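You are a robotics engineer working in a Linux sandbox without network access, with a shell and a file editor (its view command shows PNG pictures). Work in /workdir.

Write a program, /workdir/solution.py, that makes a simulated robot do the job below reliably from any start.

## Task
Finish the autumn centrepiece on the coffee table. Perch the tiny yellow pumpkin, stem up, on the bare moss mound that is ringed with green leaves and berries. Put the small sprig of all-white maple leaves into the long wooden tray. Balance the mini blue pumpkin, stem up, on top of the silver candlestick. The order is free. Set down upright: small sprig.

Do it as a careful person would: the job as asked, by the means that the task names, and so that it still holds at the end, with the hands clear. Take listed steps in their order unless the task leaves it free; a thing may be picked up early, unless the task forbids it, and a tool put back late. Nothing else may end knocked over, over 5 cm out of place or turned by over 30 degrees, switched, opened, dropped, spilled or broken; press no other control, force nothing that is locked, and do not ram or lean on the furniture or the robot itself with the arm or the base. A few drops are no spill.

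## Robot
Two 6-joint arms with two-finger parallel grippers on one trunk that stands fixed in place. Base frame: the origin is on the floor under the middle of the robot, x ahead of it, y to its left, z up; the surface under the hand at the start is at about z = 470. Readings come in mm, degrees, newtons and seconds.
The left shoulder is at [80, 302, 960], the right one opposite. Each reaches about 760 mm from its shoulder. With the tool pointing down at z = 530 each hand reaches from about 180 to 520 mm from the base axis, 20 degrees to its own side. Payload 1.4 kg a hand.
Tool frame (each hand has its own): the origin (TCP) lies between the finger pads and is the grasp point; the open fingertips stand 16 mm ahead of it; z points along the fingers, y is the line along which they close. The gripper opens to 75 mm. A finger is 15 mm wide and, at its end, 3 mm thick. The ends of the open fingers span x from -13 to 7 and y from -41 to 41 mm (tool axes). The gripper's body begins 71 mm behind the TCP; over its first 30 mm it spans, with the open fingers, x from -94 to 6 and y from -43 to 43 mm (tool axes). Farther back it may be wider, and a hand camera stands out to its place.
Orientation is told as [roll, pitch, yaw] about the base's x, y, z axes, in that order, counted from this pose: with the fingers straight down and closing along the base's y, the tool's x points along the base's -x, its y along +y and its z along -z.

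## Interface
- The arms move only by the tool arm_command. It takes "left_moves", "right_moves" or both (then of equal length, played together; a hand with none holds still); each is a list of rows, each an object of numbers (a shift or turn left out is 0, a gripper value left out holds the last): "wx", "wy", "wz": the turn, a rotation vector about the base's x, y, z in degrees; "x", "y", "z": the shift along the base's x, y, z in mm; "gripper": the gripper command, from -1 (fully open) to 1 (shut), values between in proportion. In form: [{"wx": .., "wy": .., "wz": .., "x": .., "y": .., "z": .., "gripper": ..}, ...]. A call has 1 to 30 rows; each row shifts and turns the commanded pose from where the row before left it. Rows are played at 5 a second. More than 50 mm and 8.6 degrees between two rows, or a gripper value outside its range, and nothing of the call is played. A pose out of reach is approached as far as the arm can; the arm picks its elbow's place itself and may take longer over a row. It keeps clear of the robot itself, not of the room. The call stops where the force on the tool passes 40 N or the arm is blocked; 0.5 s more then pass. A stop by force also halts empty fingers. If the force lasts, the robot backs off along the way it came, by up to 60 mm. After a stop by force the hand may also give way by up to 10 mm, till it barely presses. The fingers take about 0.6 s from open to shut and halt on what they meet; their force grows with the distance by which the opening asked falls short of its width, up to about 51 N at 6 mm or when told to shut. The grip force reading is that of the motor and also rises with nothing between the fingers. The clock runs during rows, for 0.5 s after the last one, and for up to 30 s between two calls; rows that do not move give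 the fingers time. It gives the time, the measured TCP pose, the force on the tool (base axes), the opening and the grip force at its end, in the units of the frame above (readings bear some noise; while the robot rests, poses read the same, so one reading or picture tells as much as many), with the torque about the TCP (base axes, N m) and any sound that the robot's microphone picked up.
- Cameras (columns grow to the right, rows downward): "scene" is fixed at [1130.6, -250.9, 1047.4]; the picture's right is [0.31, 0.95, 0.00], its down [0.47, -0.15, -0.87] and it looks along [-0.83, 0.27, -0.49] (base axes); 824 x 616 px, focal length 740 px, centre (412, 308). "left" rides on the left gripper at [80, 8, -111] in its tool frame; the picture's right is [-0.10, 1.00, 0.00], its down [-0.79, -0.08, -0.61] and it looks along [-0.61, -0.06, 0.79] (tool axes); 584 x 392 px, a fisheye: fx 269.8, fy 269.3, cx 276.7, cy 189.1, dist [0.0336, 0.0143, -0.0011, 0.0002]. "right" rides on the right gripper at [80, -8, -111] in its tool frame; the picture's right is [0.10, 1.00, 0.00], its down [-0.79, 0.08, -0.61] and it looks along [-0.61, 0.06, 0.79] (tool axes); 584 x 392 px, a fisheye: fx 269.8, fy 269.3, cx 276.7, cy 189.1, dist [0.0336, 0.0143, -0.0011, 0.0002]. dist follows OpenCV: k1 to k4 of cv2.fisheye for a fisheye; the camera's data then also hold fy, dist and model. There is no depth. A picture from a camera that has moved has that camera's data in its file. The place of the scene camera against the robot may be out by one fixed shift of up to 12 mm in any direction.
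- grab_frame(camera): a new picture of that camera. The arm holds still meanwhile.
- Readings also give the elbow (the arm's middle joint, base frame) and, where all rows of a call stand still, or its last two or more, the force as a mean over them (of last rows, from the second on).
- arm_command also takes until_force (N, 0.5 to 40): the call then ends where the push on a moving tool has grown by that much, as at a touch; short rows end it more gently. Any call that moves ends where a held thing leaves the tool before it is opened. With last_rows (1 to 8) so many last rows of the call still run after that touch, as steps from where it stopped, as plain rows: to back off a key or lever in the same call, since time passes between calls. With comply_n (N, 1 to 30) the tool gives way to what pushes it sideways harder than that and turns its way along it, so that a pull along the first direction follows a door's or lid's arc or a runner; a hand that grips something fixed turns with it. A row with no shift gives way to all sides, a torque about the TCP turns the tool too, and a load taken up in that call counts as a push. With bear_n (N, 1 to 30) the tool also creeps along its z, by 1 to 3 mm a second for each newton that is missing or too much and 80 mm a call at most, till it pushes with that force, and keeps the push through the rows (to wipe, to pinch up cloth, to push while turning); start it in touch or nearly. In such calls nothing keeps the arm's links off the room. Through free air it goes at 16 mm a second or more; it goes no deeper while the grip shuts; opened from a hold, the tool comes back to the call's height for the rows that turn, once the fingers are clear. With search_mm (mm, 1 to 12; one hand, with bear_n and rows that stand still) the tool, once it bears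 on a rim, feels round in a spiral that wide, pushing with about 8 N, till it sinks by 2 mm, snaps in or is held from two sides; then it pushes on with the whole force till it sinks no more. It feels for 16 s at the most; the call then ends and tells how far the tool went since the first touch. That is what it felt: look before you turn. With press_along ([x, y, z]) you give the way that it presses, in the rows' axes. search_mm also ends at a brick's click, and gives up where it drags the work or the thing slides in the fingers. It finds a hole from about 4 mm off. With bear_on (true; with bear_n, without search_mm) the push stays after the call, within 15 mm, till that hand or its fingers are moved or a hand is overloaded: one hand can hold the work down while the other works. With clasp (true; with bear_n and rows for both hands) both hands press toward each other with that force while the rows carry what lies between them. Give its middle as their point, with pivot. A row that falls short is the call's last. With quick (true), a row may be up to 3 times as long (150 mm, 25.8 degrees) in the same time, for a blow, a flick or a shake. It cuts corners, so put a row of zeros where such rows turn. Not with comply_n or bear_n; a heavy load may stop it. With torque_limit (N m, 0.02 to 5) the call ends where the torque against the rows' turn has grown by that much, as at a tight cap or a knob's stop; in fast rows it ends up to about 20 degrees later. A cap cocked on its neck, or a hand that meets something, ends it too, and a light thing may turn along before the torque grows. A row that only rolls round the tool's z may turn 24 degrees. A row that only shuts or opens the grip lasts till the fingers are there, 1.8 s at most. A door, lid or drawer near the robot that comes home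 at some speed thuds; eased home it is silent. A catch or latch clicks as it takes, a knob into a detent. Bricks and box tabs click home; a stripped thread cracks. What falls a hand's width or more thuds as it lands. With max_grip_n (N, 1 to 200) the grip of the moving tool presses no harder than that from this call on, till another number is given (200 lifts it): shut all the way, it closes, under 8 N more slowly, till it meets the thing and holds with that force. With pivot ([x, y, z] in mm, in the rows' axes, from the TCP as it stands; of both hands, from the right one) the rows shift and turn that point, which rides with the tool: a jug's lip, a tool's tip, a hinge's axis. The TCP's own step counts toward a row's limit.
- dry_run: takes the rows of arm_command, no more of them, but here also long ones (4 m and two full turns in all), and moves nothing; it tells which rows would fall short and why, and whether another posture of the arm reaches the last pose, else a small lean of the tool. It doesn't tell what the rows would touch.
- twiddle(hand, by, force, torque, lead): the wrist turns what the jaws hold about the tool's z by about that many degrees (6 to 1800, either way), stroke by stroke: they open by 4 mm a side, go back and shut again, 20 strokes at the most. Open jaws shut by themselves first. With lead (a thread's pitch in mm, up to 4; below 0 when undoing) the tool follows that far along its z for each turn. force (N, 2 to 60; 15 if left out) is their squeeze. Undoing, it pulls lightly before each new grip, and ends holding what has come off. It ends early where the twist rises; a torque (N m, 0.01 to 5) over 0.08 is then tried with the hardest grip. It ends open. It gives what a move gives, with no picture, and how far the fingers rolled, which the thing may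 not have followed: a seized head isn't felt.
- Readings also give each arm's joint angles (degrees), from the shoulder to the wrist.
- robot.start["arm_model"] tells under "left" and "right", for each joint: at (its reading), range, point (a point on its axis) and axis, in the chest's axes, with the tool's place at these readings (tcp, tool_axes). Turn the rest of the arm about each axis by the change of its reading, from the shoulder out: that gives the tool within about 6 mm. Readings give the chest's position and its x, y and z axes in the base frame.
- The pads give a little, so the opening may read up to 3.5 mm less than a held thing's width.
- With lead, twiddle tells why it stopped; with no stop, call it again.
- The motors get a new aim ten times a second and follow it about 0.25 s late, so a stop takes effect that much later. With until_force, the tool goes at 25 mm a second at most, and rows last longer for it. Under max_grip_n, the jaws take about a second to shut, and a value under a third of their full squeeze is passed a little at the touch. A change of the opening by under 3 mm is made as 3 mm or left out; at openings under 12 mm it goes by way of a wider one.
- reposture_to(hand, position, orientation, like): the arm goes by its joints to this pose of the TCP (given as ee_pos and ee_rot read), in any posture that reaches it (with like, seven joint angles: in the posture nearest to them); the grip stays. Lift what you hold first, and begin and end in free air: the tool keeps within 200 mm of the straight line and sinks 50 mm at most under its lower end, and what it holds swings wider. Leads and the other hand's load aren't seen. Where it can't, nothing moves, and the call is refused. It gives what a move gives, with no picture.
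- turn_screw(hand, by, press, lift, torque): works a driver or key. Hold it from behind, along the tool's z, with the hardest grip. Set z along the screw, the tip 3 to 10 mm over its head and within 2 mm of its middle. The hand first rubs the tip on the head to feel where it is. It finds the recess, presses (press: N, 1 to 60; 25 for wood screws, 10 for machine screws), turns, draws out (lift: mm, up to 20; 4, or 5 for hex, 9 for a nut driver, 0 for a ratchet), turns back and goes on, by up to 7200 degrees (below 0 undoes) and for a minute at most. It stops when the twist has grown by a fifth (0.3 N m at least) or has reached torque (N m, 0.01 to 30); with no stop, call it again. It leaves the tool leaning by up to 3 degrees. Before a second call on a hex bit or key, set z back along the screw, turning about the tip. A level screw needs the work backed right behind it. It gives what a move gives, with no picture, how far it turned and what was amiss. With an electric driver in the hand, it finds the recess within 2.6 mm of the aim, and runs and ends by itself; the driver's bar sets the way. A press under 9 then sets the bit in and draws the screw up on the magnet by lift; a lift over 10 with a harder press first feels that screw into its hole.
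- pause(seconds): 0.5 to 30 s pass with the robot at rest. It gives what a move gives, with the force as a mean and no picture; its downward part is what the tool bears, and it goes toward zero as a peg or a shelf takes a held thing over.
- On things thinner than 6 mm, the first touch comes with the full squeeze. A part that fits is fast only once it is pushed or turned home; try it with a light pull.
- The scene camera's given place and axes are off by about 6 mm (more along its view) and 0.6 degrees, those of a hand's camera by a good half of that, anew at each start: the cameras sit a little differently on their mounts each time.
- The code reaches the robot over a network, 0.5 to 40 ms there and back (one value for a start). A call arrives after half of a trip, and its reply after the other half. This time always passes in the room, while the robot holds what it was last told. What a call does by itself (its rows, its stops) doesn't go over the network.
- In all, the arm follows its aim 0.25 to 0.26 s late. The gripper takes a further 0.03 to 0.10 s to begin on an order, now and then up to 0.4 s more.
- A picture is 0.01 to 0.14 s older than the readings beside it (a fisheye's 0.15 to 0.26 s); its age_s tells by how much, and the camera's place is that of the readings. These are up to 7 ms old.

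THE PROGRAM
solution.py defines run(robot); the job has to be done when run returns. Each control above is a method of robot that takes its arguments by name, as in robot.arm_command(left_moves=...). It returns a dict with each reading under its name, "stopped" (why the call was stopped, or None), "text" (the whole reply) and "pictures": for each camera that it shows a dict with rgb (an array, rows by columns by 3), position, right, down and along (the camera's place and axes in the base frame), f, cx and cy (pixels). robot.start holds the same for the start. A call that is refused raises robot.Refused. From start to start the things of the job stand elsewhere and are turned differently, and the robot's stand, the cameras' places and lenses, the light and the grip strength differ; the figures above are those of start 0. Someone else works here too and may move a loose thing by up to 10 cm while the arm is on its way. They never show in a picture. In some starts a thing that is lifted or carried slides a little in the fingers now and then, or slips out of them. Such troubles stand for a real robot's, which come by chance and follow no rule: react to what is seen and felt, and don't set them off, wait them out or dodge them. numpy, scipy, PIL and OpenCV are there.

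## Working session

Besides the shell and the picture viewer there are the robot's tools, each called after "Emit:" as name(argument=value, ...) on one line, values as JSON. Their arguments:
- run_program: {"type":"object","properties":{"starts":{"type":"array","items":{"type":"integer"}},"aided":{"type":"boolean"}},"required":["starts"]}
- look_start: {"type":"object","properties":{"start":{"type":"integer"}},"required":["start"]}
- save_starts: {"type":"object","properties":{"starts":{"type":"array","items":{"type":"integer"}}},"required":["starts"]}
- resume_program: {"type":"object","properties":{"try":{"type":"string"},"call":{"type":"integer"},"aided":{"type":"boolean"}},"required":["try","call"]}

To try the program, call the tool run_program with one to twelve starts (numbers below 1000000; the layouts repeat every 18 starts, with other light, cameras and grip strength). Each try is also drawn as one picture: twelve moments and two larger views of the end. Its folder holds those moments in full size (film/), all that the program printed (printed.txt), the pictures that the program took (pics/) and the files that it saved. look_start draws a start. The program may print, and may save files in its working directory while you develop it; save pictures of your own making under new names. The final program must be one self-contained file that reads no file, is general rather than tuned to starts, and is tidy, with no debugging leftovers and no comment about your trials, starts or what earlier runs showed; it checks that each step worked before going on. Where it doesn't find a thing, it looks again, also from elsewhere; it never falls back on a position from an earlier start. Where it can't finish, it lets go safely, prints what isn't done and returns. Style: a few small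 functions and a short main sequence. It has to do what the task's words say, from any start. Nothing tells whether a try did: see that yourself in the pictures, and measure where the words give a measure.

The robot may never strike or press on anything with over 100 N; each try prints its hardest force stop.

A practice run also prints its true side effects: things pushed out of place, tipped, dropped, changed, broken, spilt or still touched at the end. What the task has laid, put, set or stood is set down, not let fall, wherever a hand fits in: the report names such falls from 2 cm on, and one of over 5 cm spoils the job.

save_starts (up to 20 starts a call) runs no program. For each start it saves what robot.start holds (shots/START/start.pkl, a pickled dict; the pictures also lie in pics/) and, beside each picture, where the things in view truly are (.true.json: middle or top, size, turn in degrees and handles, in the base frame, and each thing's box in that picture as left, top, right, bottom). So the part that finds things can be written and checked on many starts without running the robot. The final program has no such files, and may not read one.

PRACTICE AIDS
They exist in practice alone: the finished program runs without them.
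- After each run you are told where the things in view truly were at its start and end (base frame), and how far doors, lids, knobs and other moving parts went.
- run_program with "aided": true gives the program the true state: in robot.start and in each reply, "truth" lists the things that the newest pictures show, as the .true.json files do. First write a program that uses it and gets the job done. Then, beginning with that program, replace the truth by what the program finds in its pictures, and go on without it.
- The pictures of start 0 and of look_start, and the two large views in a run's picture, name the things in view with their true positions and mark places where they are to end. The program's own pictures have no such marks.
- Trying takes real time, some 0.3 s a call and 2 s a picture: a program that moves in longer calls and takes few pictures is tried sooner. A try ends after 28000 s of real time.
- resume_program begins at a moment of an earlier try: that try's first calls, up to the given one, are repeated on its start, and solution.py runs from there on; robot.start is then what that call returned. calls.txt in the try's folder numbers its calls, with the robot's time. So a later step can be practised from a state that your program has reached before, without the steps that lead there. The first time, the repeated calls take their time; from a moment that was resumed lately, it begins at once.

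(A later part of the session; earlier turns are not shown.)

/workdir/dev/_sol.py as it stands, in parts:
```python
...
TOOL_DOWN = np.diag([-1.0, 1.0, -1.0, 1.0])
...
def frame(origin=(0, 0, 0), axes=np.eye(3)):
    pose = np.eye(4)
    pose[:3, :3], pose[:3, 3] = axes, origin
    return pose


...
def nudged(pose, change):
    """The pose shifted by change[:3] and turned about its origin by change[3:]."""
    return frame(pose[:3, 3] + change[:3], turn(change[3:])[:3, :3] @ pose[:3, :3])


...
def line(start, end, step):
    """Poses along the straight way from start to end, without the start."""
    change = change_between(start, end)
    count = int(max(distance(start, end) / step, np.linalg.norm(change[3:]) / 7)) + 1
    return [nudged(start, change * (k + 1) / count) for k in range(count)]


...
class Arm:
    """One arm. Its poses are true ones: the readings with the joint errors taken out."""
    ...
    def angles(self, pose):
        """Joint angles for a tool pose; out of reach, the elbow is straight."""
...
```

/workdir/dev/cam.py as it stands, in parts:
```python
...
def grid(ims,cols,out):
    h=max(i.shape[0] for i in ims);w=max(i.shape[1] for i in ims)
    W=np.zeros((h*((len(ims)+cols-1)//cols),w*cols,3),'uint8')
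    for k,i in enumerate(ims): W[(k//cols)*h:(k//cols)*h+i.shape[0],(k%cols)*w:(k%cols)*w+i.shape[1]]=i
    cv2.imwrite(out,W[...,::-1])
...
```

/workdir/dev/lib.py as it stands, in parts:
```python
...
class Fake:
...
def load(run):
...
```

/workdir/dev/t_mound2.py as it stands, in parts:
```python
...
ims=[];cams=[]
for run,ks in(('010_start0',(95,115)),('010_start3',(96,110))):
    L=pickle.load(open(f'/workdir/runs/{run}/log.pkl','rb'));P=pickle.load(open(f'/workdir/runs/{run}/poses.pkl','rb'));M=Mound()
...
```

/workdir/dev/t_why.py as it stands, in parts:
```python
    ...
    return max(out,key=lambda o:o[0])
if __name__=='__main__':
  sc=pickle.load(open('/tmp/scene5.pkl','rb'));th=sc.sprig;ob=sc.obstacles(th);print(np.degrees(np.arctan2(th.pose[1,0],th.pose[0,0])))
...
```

View /workdir/pics/m.png

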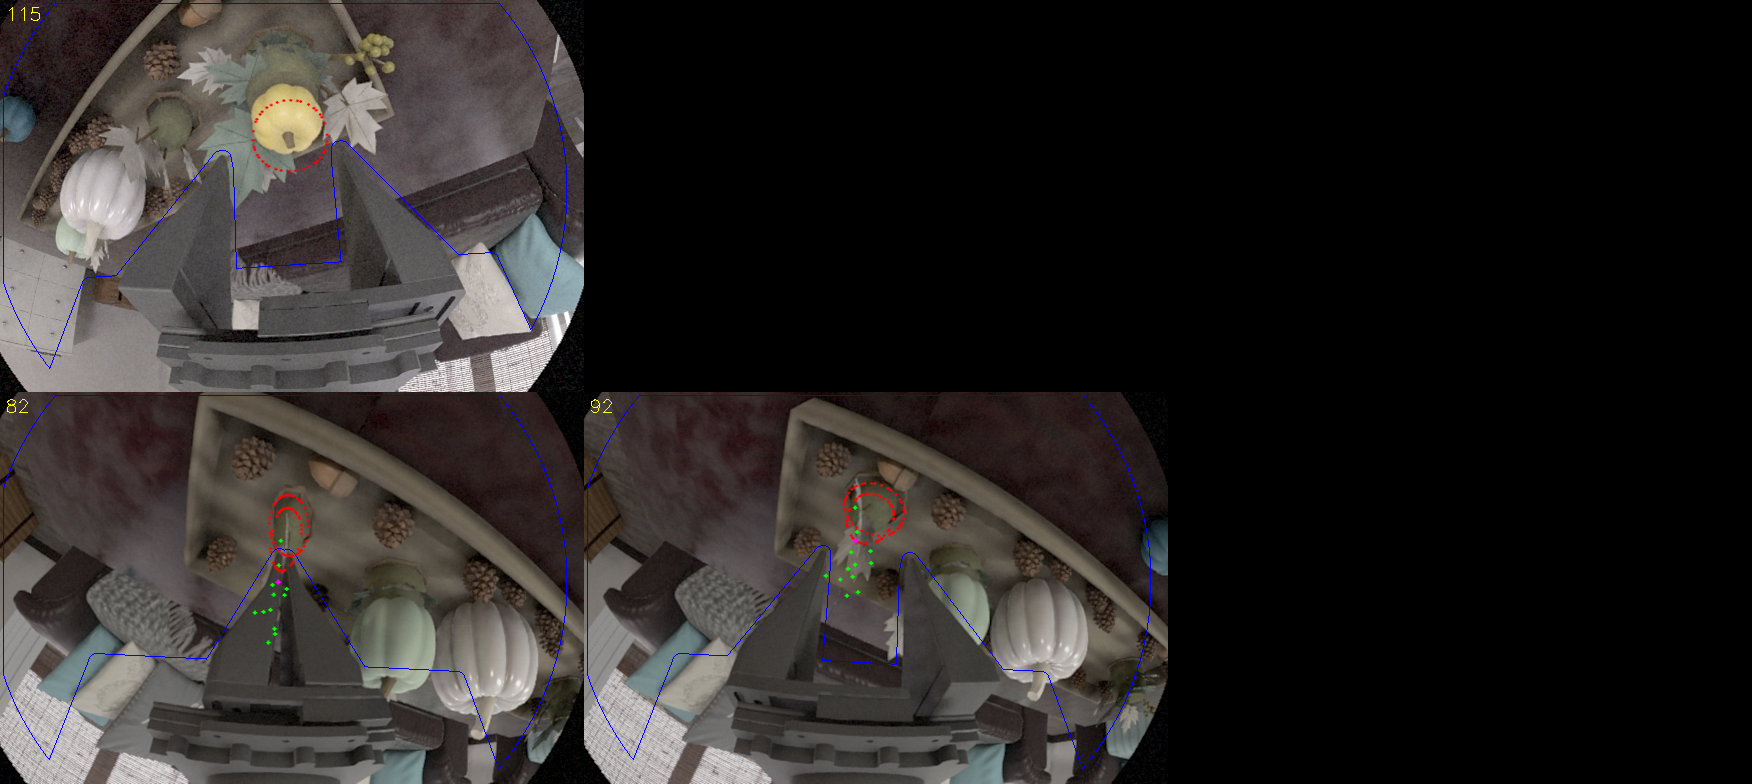

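```bash
cd /workdir/dev && cat > t_moves.py <<'E'
from lib import *
run,lo,hi=sys.argv[1],int(sys.argv[2]),int(sys.argv[3]);L=pickle.load(open(f'/workdir/runs/{run}/log.pkl','rb'))
prev={}
for k,(n,kw,r) in enumerate(L):
    if n!='arm_command': continue
    h='left' if 'left_moves' in kw else 'right';rows=kw[h+'_moves'];c=np.array([sum(x.get(a,0) for x in rows) for a in('x','y','z','wx','wy','wz')]);p=np.array(r[h+'_ee_pos']);q=np.array(r[h+'_joint angles'])
    if lo<=k<=hi and h in prev: print(k,len(rows),'cmd',c,'got',p-prev[h][0],'dq',np.delete(q-prev[h][1],2),'F',r[h+'_ft_force'],{a:b for a,b in kw.items() if 'moves' not in a and a!='max_grip_n'} or '')
    if lo<=k<=hi and 'bear_n' in kw: print(r['text'][:300])
    prev[h]=(p,q)
E
python t_moves.py 011_start1 97 114; python t_moves.py 011_start8 99 122
```

```text
97 6 cmd [  1.2  -0.  125.6   0.    0.   -0. ] got [  1.5   0.  126.1] dq [  0.  -33.6  18.3  15.    0.    0. ] F [-0.1, 0.1, -3.6] 
98 23 cmd [281.9 -20.5   2.5  -0.3  -0.   -9.9] got [284.4 -19.7   8.9] dq [  0.8  27.1 -87.4  60.6  -2.4  -8.1] F [-4.8, 1.2, 2.2] 
99 3 cmd [ -2.5  -0.8 -34.7  -0.2   0.5  -0.6] got [ -5.   -0.6 -34.1] dq [ 0.   5.5 -3.2 -1.2 -0.3 -0.6] F [-5.5, 1.1, 2.3] 
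101 4 cmd [  4.   -1.  -16.   -0.1  -0.5  -0.1] got [  4.9  -0.8 -16.4] dq [ 0.   3.9 -4.3  0.1 -0.1  0. ] F [-5.5, -0.6, 2.9] 
103 4 cmd [ -1.5   0.7 -12.4  -0.   -0.2   0. ] got [  1.6   0.3 -12.5] dq [ 0.   1.9 -0.8 -2.   0.  -0.1] F [1.7, 0.1, 0.5] 
104 2 cmd [-3.1  0.4  0.1 -0.   0.7  0.1] got [-2.8  0.  -0.3] dq [ 0.   0.1 -0.2  0.7  0.   0. ] F [-1.8, 0.4, 2.1] 
106 3 cmd [-0.5  0.  -7.  -0.  -0.   0.1] got [-3.6  0.1 -7.5] dq [ 0.   1.1 -0.4  0.   0.   0. ] F [-5.5, 0.3, 2.9] 
107 2 cmd [ 3.1 -0.1  0.5 -0.  -0.6  0.2] got [ 5.  -0.5 -0.4] dq [ 0.1  0.4 -0.8 -0.7  0.   0. ] F [0.1, 0.6, 0.6] 
108 2 cmd [-1.9  0.4  0.9  0.1  0.4  0.1] got [-3.3  0.8 -2.3] dq [-0.1 -0.1  0.8 -0.2  0.   0.1] F [2.7, 0.4, -0.4] 
109 2 cmd [ 1.4 -0.4  3.2  0.  -0.   0. ] got [-1.  -0.2  0. ] dq [ 0.   0.1 -0.1  0.3  0.   0. ] F [-0.7, 0.1, -0.7] 
110 2 cmd [ 2.4 -0.2  3.2 -0.  -0.4  0. ] got [-1.1  0.   0.7] dq [ 0.   0.1 -0.5  0.9  0.   0. ] F [-2.8, 1.1, -0.5] 
111 2 cmd [ 3.5 -0.2  2.5 -0.  -0.8  0.1] got [ 3.2 -0.3  1.4] dq [ 0.  -0.1 -0.1 -0.4  0.   0. ] F [-1.3, -0.2, -0.6] 
112 4 cmd [0 0 0 0 0 0] got [ 9.2 -0.1  2.6] dq [ 0.   0.7 -2.2  0.1  0.   0. ] F [-0.1, 0.0, 0.5] {'bear_n': 2, 'press_along': [0, 0, -1]}
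time: 160.7
left_ee_pos: [584.4, 267.9, 582.9]
left_ee_rot: [0.4, -18.7, -28.0]
left_ft_force: [-0.1, 0.0, 0.5]
left_mean force: [-6.84, 0.6, 3.23]
left_ft_torque: [0.05, 0.06, 0.05]
left_width: 49.4
left_grasp_force: 15.0
left_joint angles: [3.1, 88.5, 0.0, 49.4, 24.9, 82.6, -23.7]
left_elbow: [344
113 2 cmd [0 0 0 0 0 0] got [-0.1 -0.1 -0.2] dq [0. 0. 0. 0. 0. 0.] F [-3.2, 0.4, 2.1] 
114 10 cmd [-21.1  11.5  65.5  -0.    0.   -0. ] got [-28.    9.5  53.4] dq [ -0.9 -15.5  20.2  -3.5  -0.2  -0.7] F [5.0, -0.8, -3.2] 
99 4 cmd [ -2.2  -2.2 -15.3  -0.5  -0.5  -0.1] got [ -2.4  -1.3 -13.9] dq [ 0.2  2.  -0.5 -2.  -0.3 -0.2] F [-4.9, 3.6, 2.9] 
100 2 cmd [ 0.2 -0.9 -1.4 -0.1 -0.2  0.3] got [ 2.2 -3.1  0. ] dq [ 0.2  0.3 -0.4 -0.6  0.2  0.2] F [-0.2, 1.7, 2.9] 
101 2 cmd [-2.   2.2 -1.4  0.2  0.4  0.3] got [-0.8  0.5 -2. ] dq [ 0.   0.   0.5 -0.5  0.   0. ] F [0.9, 0.7, 0.3] 
102 2 cmd [-1.2  1.7  0.6  0.2  0.4  0.3] got [-2.1  1.7 -0.8] dq [-0.1  0.   0.   0.6  0.   0.3] F [-3.7, 1.7, 1.4] 
103 2 cmd [ 0.9 -0.   1.4  0.1 -0.2 -0. ] got [-0.8  0.1 -0.1] dq [ 0.1  0.   0.   0.1 -0.1  0. ] F [-4.6, 3.2, 2.1] 
104 2 cmd [ 1.7 -0.1  1.5  0.  -0.3 -0. ] got [0.5 0.  0. ] dq [ 0.   0.   0.1 -0.2  0.3  0. ] F [-1.6, 1.6, 0.5] 
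105 2 cmd [ 1.2 -0.1  1.5 -0.1 -0.1 -0. ] got [-0.3  0.4  0.1] dq [ 0.   0.  -0.1  0.3  0.   0. ] F [-2.7, 3.0, 1.4] 
106 2 cmd [ 1.5 -0.5  1.4 -0.2 -0.3 -0.1] got [ 1.5 -0.4  0.3] dq [ 0.   0.   0.1 -0.4  0.  -0.3] F [-1.1, 0.4, -0.1] 
108 3 cmd [-3.3  2.5 -8.6 -0.1  0.1  0.2] got [-0.3  0.6 -2.5] dq [-0.1  0.   0.8 -1.5 -0.1  0. ] F [1.5, -2.2, 0.9] 
109 3 cmd [-3.   1.9 -6.1  0.2  0.5  0.1] got [-2.6  1.9 -4.5] dq [ 0.   0.5  0.1 -0.1 -0.1  0. ] F [-5.2, 2.6, 4.2] 
110 2 cmd [-0.4  0.  -1.6  0.1  0.1  0.1] got [-1.   0.6 -2.1] dq [ 0.   0.3 -0.1  0.   0.   0.1] F [-4.8, 2.0, 3.1] 
112 2 cmd [-0.2  0.4 -6.  -0.  -0.1  0.1] got [-1.4  1.6 -7.8] dq [-0.1  1.3 -0.9  0.   0.  -0.1] F [-4.9, 2.8, 3.7] 
113 2 cmd [ 1.2 -1.2  1.8 -0.2 -0.4  0.1] got [ 2.6 -2.   1.6] dq [ 0.1  0.  -0.2 -0.3  0.1  0. ] F [-1.5, 1.7, 1.8] 
114 2 cmd [-1.4  0.8  0.2  0.   0.2  0. ] got [-2.   0.8 -1.8] dq [ 0.   0.   0.5 -0.4  0.   0.1] F [1.4, -0.4, -0.9] 
115 2 cmd [ 0.6 -0.   2.  -0.   0.1  0. ] got [-1.   0.8 -0.7] dq [ 0.   0.   0.2  0.   0.  -0.1] F [3.1, -0.9, -1.1] 
116 2 cmd [ 1.6 -0.8  2.7 -0.1 -0.1  0. ] got [-0.2  0.1  0. ] dq [0.  0.  0.  0.1 0.  0. ] F [-0.3, 0.3, -1.1] 
117 2 cmd [ 1.8 -0.9  2.7 -0.2 -0.2  0. ] got [ 0.2 -0.2  0.3] dq [ 0.  -0.1  0.1 -0.1 -0.1  0.2] F [6.3, -3.4, -5.9] 
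118 2 cmd [ 1.6 -0.7  2.4  0.  -0.2 -0.1] got [-0.5  1.2 -0.5] dq [-0.1  0.   0.   0.2  0.   0. ] F [-0.3, -0.3, -1.7] 
119 2 cmd [ 2.1 -1.9  2.9 -0.1 -0.4 -0.2] got [ 0.5 -1.1  1.3] dq [ 0.   0.  -0.1  0.   0.   0.1] F [1.6, -1.2, -2.4] 
120 2 cmd [ 1.6 -0.8  1.6 -0.  -0.3 -0.2] got [ 1.4 -1.   0.9] dq [ 0.1 -0.1 -0.2 -0.1  0.  -0.3] F [2.1, -1.6, -2.7] 
121 4 cmd [0 0 0 0 0 0] got [ 9.9 -5.9  6.6] dq [-0.1  0.3 -2.1  0.3  0.   0. ] F [-3.9, 1.4, 2.8] {'bear_n': 2, 'press_along': [0, 0, -1]}
time: 176.1
left_ee_pos: [533.1, 15.7, 593.5]
left_ee_rot: [1.6, -29.5, -30.8]
left_ft_force: [-3.9, 1.4, 2.8]
left_mean force: [-4.72, 2.83, 2.91]
left_ft_torque: [0.03, 0.06, 0.01]
left_width: 49.6
left_grasp_force: 14.3
left_joint angles: [31.5, 83.4, 0.0, 61.5, 5.6, 92.0, 0.7]
left_elbow: [301.1
122 2 cmd [0 0 0 0 0 0] got [ 0.  -0.3  0.4] dq [0.1 0.  0.  0.  0.  0. ] F [-0.4, -0.4, -0.1] 
```

```bash
cd /workdir/dev && cat > t_lag.py <<'E'
from lib import *
import matplotlib; matplotlib.use('Agg'); import matplotlib.pyplot as plt
def rp(r,h): return frame(r[h+'_ee_pos'],Rotation.from_euler('xyz',r[h+'_ee_rot'],degrees=True).as_matrix())@TOOL_DOWN
def series(run,h):
    L=pickle.load(open(f'/workdir/runs/{run}/log.pkl','rb'));arm=Arm(Fake(L[0][2]),h);cmd=rp(L[0][2],h);out=[];q0=arm.angles(cmd)
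    for k,(n,kw,r) in enumerate(L):
        if n!='arm_command' or h+'_moves' not in kw: continue
        tr=[arm.angles(cmd)]
        for x in kw[h+'_moves']: cmd=nudged(cmd,np.array([x.get(a,0.) for a in('x','y','z','wx','wy','wz')]));tr.append(arm.angles(cmd))
        q=arm.angles(rp(r,h));d=np.diff(tr,axis=0);d=d[abs(d).sum(1)>1e-6]
        out.append((k,tr[-1]-q,q-q0,d[-1] if len(d) else 0*q,'bear_n' in kw,q,r['time']));q0=q
    return out
if __name__=='__main__':
  fig,ax=plt.subplots(6,3,figsize=(18,12))
  for c,(run,h) in enumerate((('011_start1','left'),('011_start8','left'),('010_start0','right'))):
    S=series(run,h)
    for j in range(6):
        a=ax[j,c];a.plot([s[1][j] for s in S],'k-',lw=.5)
        for i,s in enumerate(S): a.plot(i,s[1][j],'s' if s[4] else 'o',color='r' if s[2][j]>.3 and s[3][j]>0 else 'b' if s[2][j]<-.3 and s[3][j]<0 else 'gray',ms=9 if s[4] else 4)
        a.grid()
  plt.tight_layout();plt.savefig('/workdir/pics/m.png',dpi=90)
E
python t_lag.py
```

```text
Traceback (most recent call last):
  File "/workdir/dev/t_lag.py", line 2, in <module>
    import matplotlib; matplotlib.use('Agg'); import matplotlib.pyplot as plt
    ^^^^^^^^^^^^^^^^^
ModuleNotFoundError: No module named 'matplotlib'
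```

View /workdir/pics/m.png

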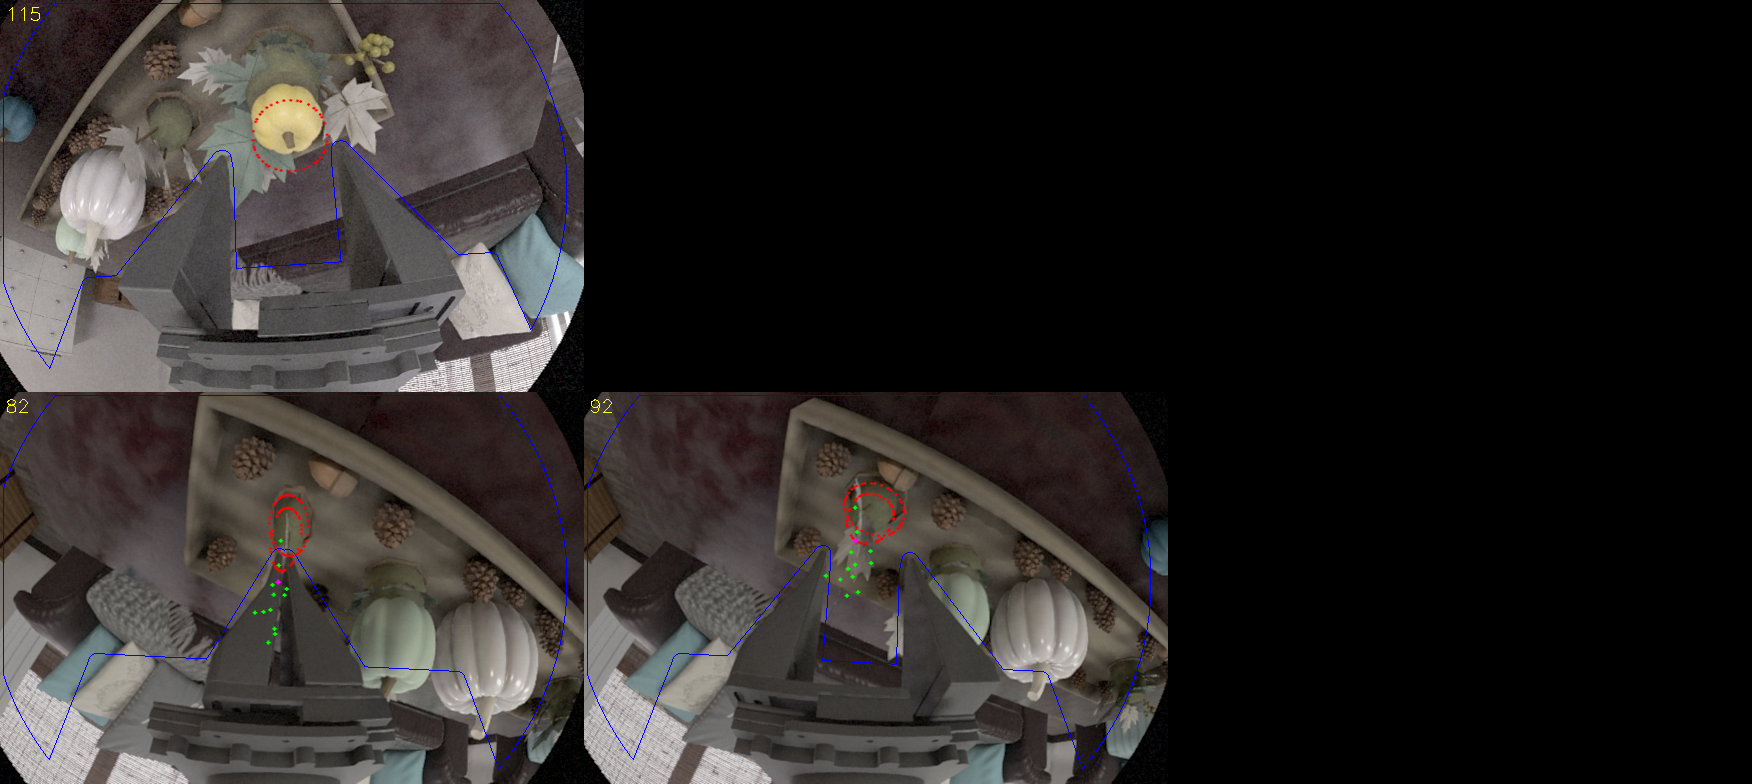

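```bash
cd /workdir/dev && python - <<'E'
s=open('t_lag.py').read()
s=s.replace("import matplotlib; matplotlib.use('Agg'); import matplotlib.pyplot as plt\n","")
s=s[:s.index("if __name__")]+'''if __name__=='__main__':
  ims=[]
  SS=[series(*a.split(':')) for a in sys.argv[1:]]
  for j in range(6):
    for S in SS:
        im=np.full((200,560,3),255,'uint8');y=lambda v:int(100-v*45);n=len(S)
        for g in(-2,-1,0,1,2): cv2.line(im,(0,y(g)),(560,y(g)),(200,200,200) if g else (120,120,120))
        for i,s in enumerate(S): cv2.circle(im,(int(10+i*540/n),y(s[1][j])),6 if s[4] else 3,(255,0,0) if s[2][j]>.3 and s[3][j]>0 else (0,0,255) if s[2][j]<-.3 and s[3][j]<0 else (150,150,150),1 if s[4] else -1)
        cv2.rectangle(im,(0,0),(559,199),0);ims.append(im)
  grid(ims,len(SS),'/workdir/pics/m.png')
'''
open('t_lag.py','w').write(s)
E
python t_lag.py 011_start1:left 011_start8:left 010_start0:right
```

```text
(no output)
```

View /workdir/pics/m.png

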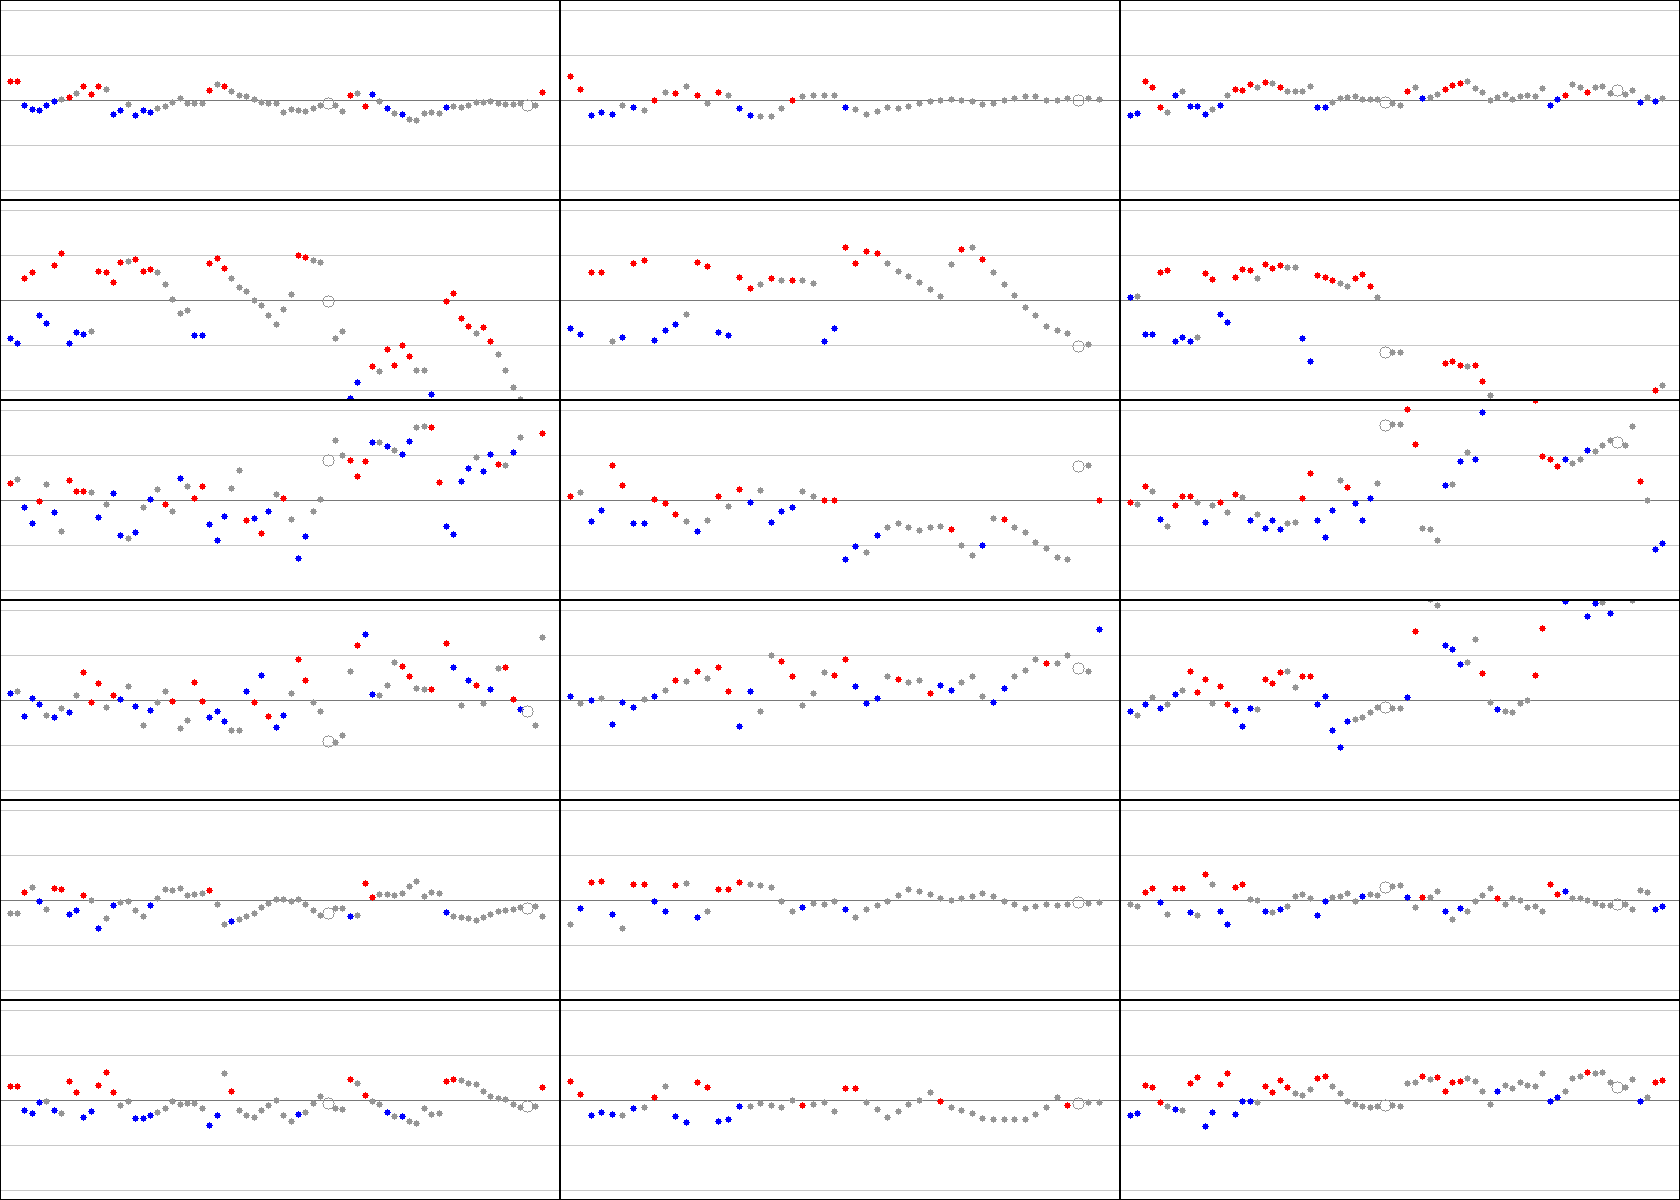

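```bash
cd /workdir; wc -l src/*.py dev/*.py; cat src/a_geometry.py src/b_arm.py
```

```text
    93 src/a_geometry.py
    95 src/b_arm.py
   136 src/c_view.py
   206 src/d_things.py
    49 src/e_calib.py
    78 src/f_routes.py
    86 src/g_scene.py
    73 src/h_plan.py
    67 src/i_job.py
   883 dev/_sol.py
    13 dev/a1.py
    11 dev/a2.py
    13 dev/a3.py
    16 dev/a4.py
    45 dev/a5.py
    22 dev/a6.py
     9 dev/a7.py
    22 dev/a8.py
    57 dev/base.py
    29 dev/cam.py
    20 dev/carve.py
    21 dev/colors.py
     9 dev/colors2.py
    28 dev/errfit.py
    26 dev/ex1.py
    18 dev/ex2.py
    18 dev/ex3.py
    12 dev/ex4.py
    29 dev/kin.py
    26 dev/lib.py
    13 dev/list.py
    10 dev/mont.py
    12 dev/p_survey.py
    15 dev/show.py
    19 dev/t.py
    17 dev/t_cal.py
    16 dev/t_col.py
    21 dev/t_det.py
    28 dev/t_err.py
    29 dev/t_fing.py
    30 dev/t_glob.py
    10 dev/t_grey.py
    21 dev/t_lag.py
     6 dev/t_map.py
    28 dev/t_mound.py
    15 dev/t_mound2.py
     9 dev/t_moves.py
    28 dev/t_obs.py
    29 dev/t_obs3.py
    23 dev/t_plan.py
    29 dev/t_shape.py
    10 dev/t_sp.py
    15 dev/t_trk.py
    10 dev/t_truth.py
    16 dev/t_why.py
    10 dev/t_why2.py
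    64 dev/tap.py
    89 dev/truepose.py
  2832 total
"""Finish the autumn centrepiece: white sprig into the tray, yellow pumpkin onto the
moss mound, blue pumpkin onto the candlestick.

The hand cameras are first calibrated on the fingers and the tray. Each thing is then
found by its colour, measured by its outline, carried on a route that is checked
against everything seen, and set down under the camera's eye.
Lengths are in mm, angles in degrees, poses are 4 x 4 matrices in the base frame.
"""
from itertools import product

import cv2
import numpy as np
from scipy.ndimage import map_coordinates
from scipy.spatial import cKDTree
from scipy.spatial.transform import Rotation


class Trouble(Exception):
    """A step did not work out."""


# ---------------------------------------------------------------- geometry

X, Y, Z = np.eye(3)
TOOL_DOWN = np.diag([-1.0, 1.0, -1.0, 1.0])


def unit(v):
    return v / (np.linalg.norm(v, axis=-1, keepdims=True) + 1e-9)


def frame(origin=(0, 0, 0), axes=np.eye(3)):
    pose = np.eye(4)
    pose[:3, :3], pose[:3, 3] = axes, origin
    return pose


def turn(rotation_vector):
    return frame(axes=cv2.Rodrigues(np.radians(np.asarray(rotation_vector, float)))[0])


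def carried(pose, points):
    return np.asarray(points) @ pose[:3, :3].T + pose[:3, 3]


def nudged(pose, change):
    """The pose shifted by change[:3] and turned about its origin by change[3:]."""
    return frame(pose[:3, 3] + change[:3], turn(change[3:])[:3, :3] @ pose[:3, :3])


def change_between(start, end):
    rotation = Rotation.from_matrix(end[:3, :3] @ start[:3, :3].T)
    return np.r_[end[:3, 3] - start[:3, 3], rotation.as_rotvec(degrees=True)]


def distance(start, end):
    return np.linalg.norm(end[:3, 3] - start[:3, 3])


def line(start, end, step):
    """Poses along the straight way from start to end, without the start."""
    change = change_between(start, end)
    count = int(max(distance(start, end) / step, np.linalg.norm(change[3:]) / 7)) + 1
    return [nudged(start, change * (k + 1) / count) for k in range(count)]


def leaning(yaw, tilt):
    """Tool axes that face the way of yaw, the fingers swung forward by tilt."""
    return turn(yaw * Z) @ turn(-tilt * Y) @ TOOL_DOWN


def ring(radius, height, count=12):
    angle = np.arange(count) * 2 * np.pi / count
    return np.c_[radius * np.cos(angle), radius * np.sin(angle), np.full(count, height)]


def lathe(profile, count=12):
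    return np.vstack([ring(radius, height, count) for radius, height in profile])


def lattice(*ranges):
    return np.stack(np.meshgrid(*ranges, indexing="ij"), -1).reshape(-1, len(ranges))


def silhouette(points, eye, count=40):
    """Points on the outline of a convex body as seen from eye, and the way outward."""
    ahead = unit(points.mean(0) - eye)
    side = unit(np.cross(ahead, [0.6, 0.8, 0.0]))
    outward = ring(1, 0, count) @ np.array([side, np.cross(ahead, side), ahead])
    rays = (points - eye) / ((points - eye) @ ahead)[:, None]
    return points[np.argmax(rays @ outward.T, axis=0)], outward


# ---------------------------------------------------------------- arms

UPPER_ARM, FOREARM, FOREARM_KINK, WRIST_LINK = 264.0, 252.2, 13.76, 74.0
WRIST_TO_TCP = np.array([44.0, 0.0, 166.3])
WRIST_SAG = 0.8
FULL_OPENING, GRIP_FORCE = 75.0, 18.0


class Arm:
    """One arm. Its poses are true ones: the readings with the joint errors taken out."""

    def __init__(self, robot, side):
        self.robot, self.side, self.reading = robot, side, robot.start
        self.sign = 1 if side == "left" else -1
        self.base = np.array([60.0, 300.0 * self.sign, robot.start["chest position"][2]])
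        self.joint_errors = np.zeros(6)
        ahead = unit(np.array([-0.609, -0.060 * self.sign, 0.791]))
        right = unit(np.array([-0.097 * self.sign, 0.995, 0.0]))
        axes = np.array([right, np.cross(ahead, right), ahead]).T
        self.mount = frame([80.5, 7.8 * self.sign, -110.8], axes)
        self.mount_error = np.zeros(3)
        rgb = robot.start["pictures"][side]["rgb"].astype(np.float32)
        self.grey = (rgb[335:365, 230:340].mean((0, 1)) + rgb[300:320, 190:370].mean((0, 1))) / 2
        self.load, self.hold = None, None

    def angles(self, pose):
        """Joint angles for a tool pose; out of reach, the elbow is straight."""
        cross = pose[:3, 3] - pose[:3, :3] @ WRIST_TO_TCP - self.base
        swing = np.degrees(np.arctan2(cross[1], cross[0]))
        tool = turn(-swing * Z)[:3, :3] @ pose[:3, :3]
        tilt = np.arctan2(tool[0, 2], -tool[2, 2])
        out = np.hypot(cross[0], cross[1]) - 20 - WRIST_LINK * np.sin(tilt)
        up = cross[2] + WRIST_LINK * np.cos(tilt)
        cosine = (out ** 2 + up ** 2 - UPPER_ARM ** 2 - FOREARM ** 2) / (2 * UPPER_ARM * FOREARM)
        elbow = np.arccos(np.clip(cosine, -1, 1))
        shoulder = np.arctan2(out, up) - np.arctan2(FOREARM * np.sin(elbow), UPPER_ARM + FOREARM * np.cos(elbow))
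        front = np.array([np.cos(tilt), 0, np.sin(tilt)]) @ tool
        pitch = np.pi - tilt - shoulder - elbow - np.radians(FOREARM_KINK)
        return np.r_[swing, np.degrees([shoulder, elbow, pitch, np.arcsin(tool[1, 2]), np.arctan2(front[1], -front[0])])]

    def linkage(self, angles):
        """Tool pose for joint angles, and a point on each joint's axis."""
        axes = [Z, Y, Y, Y, -X, Z]
        links = [20 * X, UPPER_ARM * Z, FOREARM * Z, WRIST_LINK * Z, 0 * Z, WRIST_TO_TCP]
        pose, points = frame(self.base), []
        for axis, angle, link in zip(axes, angles + [0, 0, 0, FOREARM_KINK, 0, 0], links):
            points.append(pose[:3, 3])
            pose = pose @ turn(angle * axis) @ frame(link)
        return pose, np.array(points)

    def corrected(self, pose, sense=1):
        """The true pose for a read one, or with sense -1 the other way round."""
        angles = self.angles(pose)
        sag = WRIST_SAG * np.sin(np.radians(angles[1:4].sum() + FOREARM_KINK))
        return self.linkage(angles + sense * (self.joint_errors + [0, 0, 0, sag, 0, 0]))[0]

    @property
    def pose(self):
        axes = Rotation.from_euler("xyz", self.reading[self.side + "_ee_rot"], degrees=True).as_matrix()
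        return self.corrected(frame(self.reading[self.side + "_ee_pos"], axes) @ TOOL_DOWN)

    @property
    def opening(self):
        return self.reading[self.side + "_width"]

    def command(self, rows, **options):
        for first in range(0, len(rows), 30):
            self.reading = self.robot.arm_command(**{self.side + "_moves": rows[first:first + 30]}, **options)
            if self.reading["stopped"]:
                raise Trouble(f"the {self.side} arm was stopped: {self.reading['stopped']}")

    def follow(self, poses):
        """Go through the poses, one a row, and come to rest."""
        read = [self.corrected(pose, -1) for pose in [self.pose, *poses]]
        changes = [change_between(a, b) for a, b in zip(read, read[1:])]
        self.command([dict(zip(("x", "y", "z", "wx", "wy", "wz"), c.tolist())) for c in changes] + [{}])

    def move(self, target, step=15, within=np.inf):
        """Go straight to the target, then work off what the joints' friction leaves."""
        for _ in range(10):
            self.follow(line(self.pose, target, step))
            if distance(self.pose, target) < within:
                break

    def touch_down(self):
        """Sink until the load stands on something."""
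        self.command([{}] * 4, bear_n=2, press_along=[0, 0, -1])

    def grip(self, opening):
        self.command([{"gripper": 1 - 2 * opening / FULL_OPENING}, {}], max_grip_n=GRIP_FORCE)

    def look(self):
        return View(self, self.robot.grab_frame(camera=self.side)["pictures"][self.side])
```

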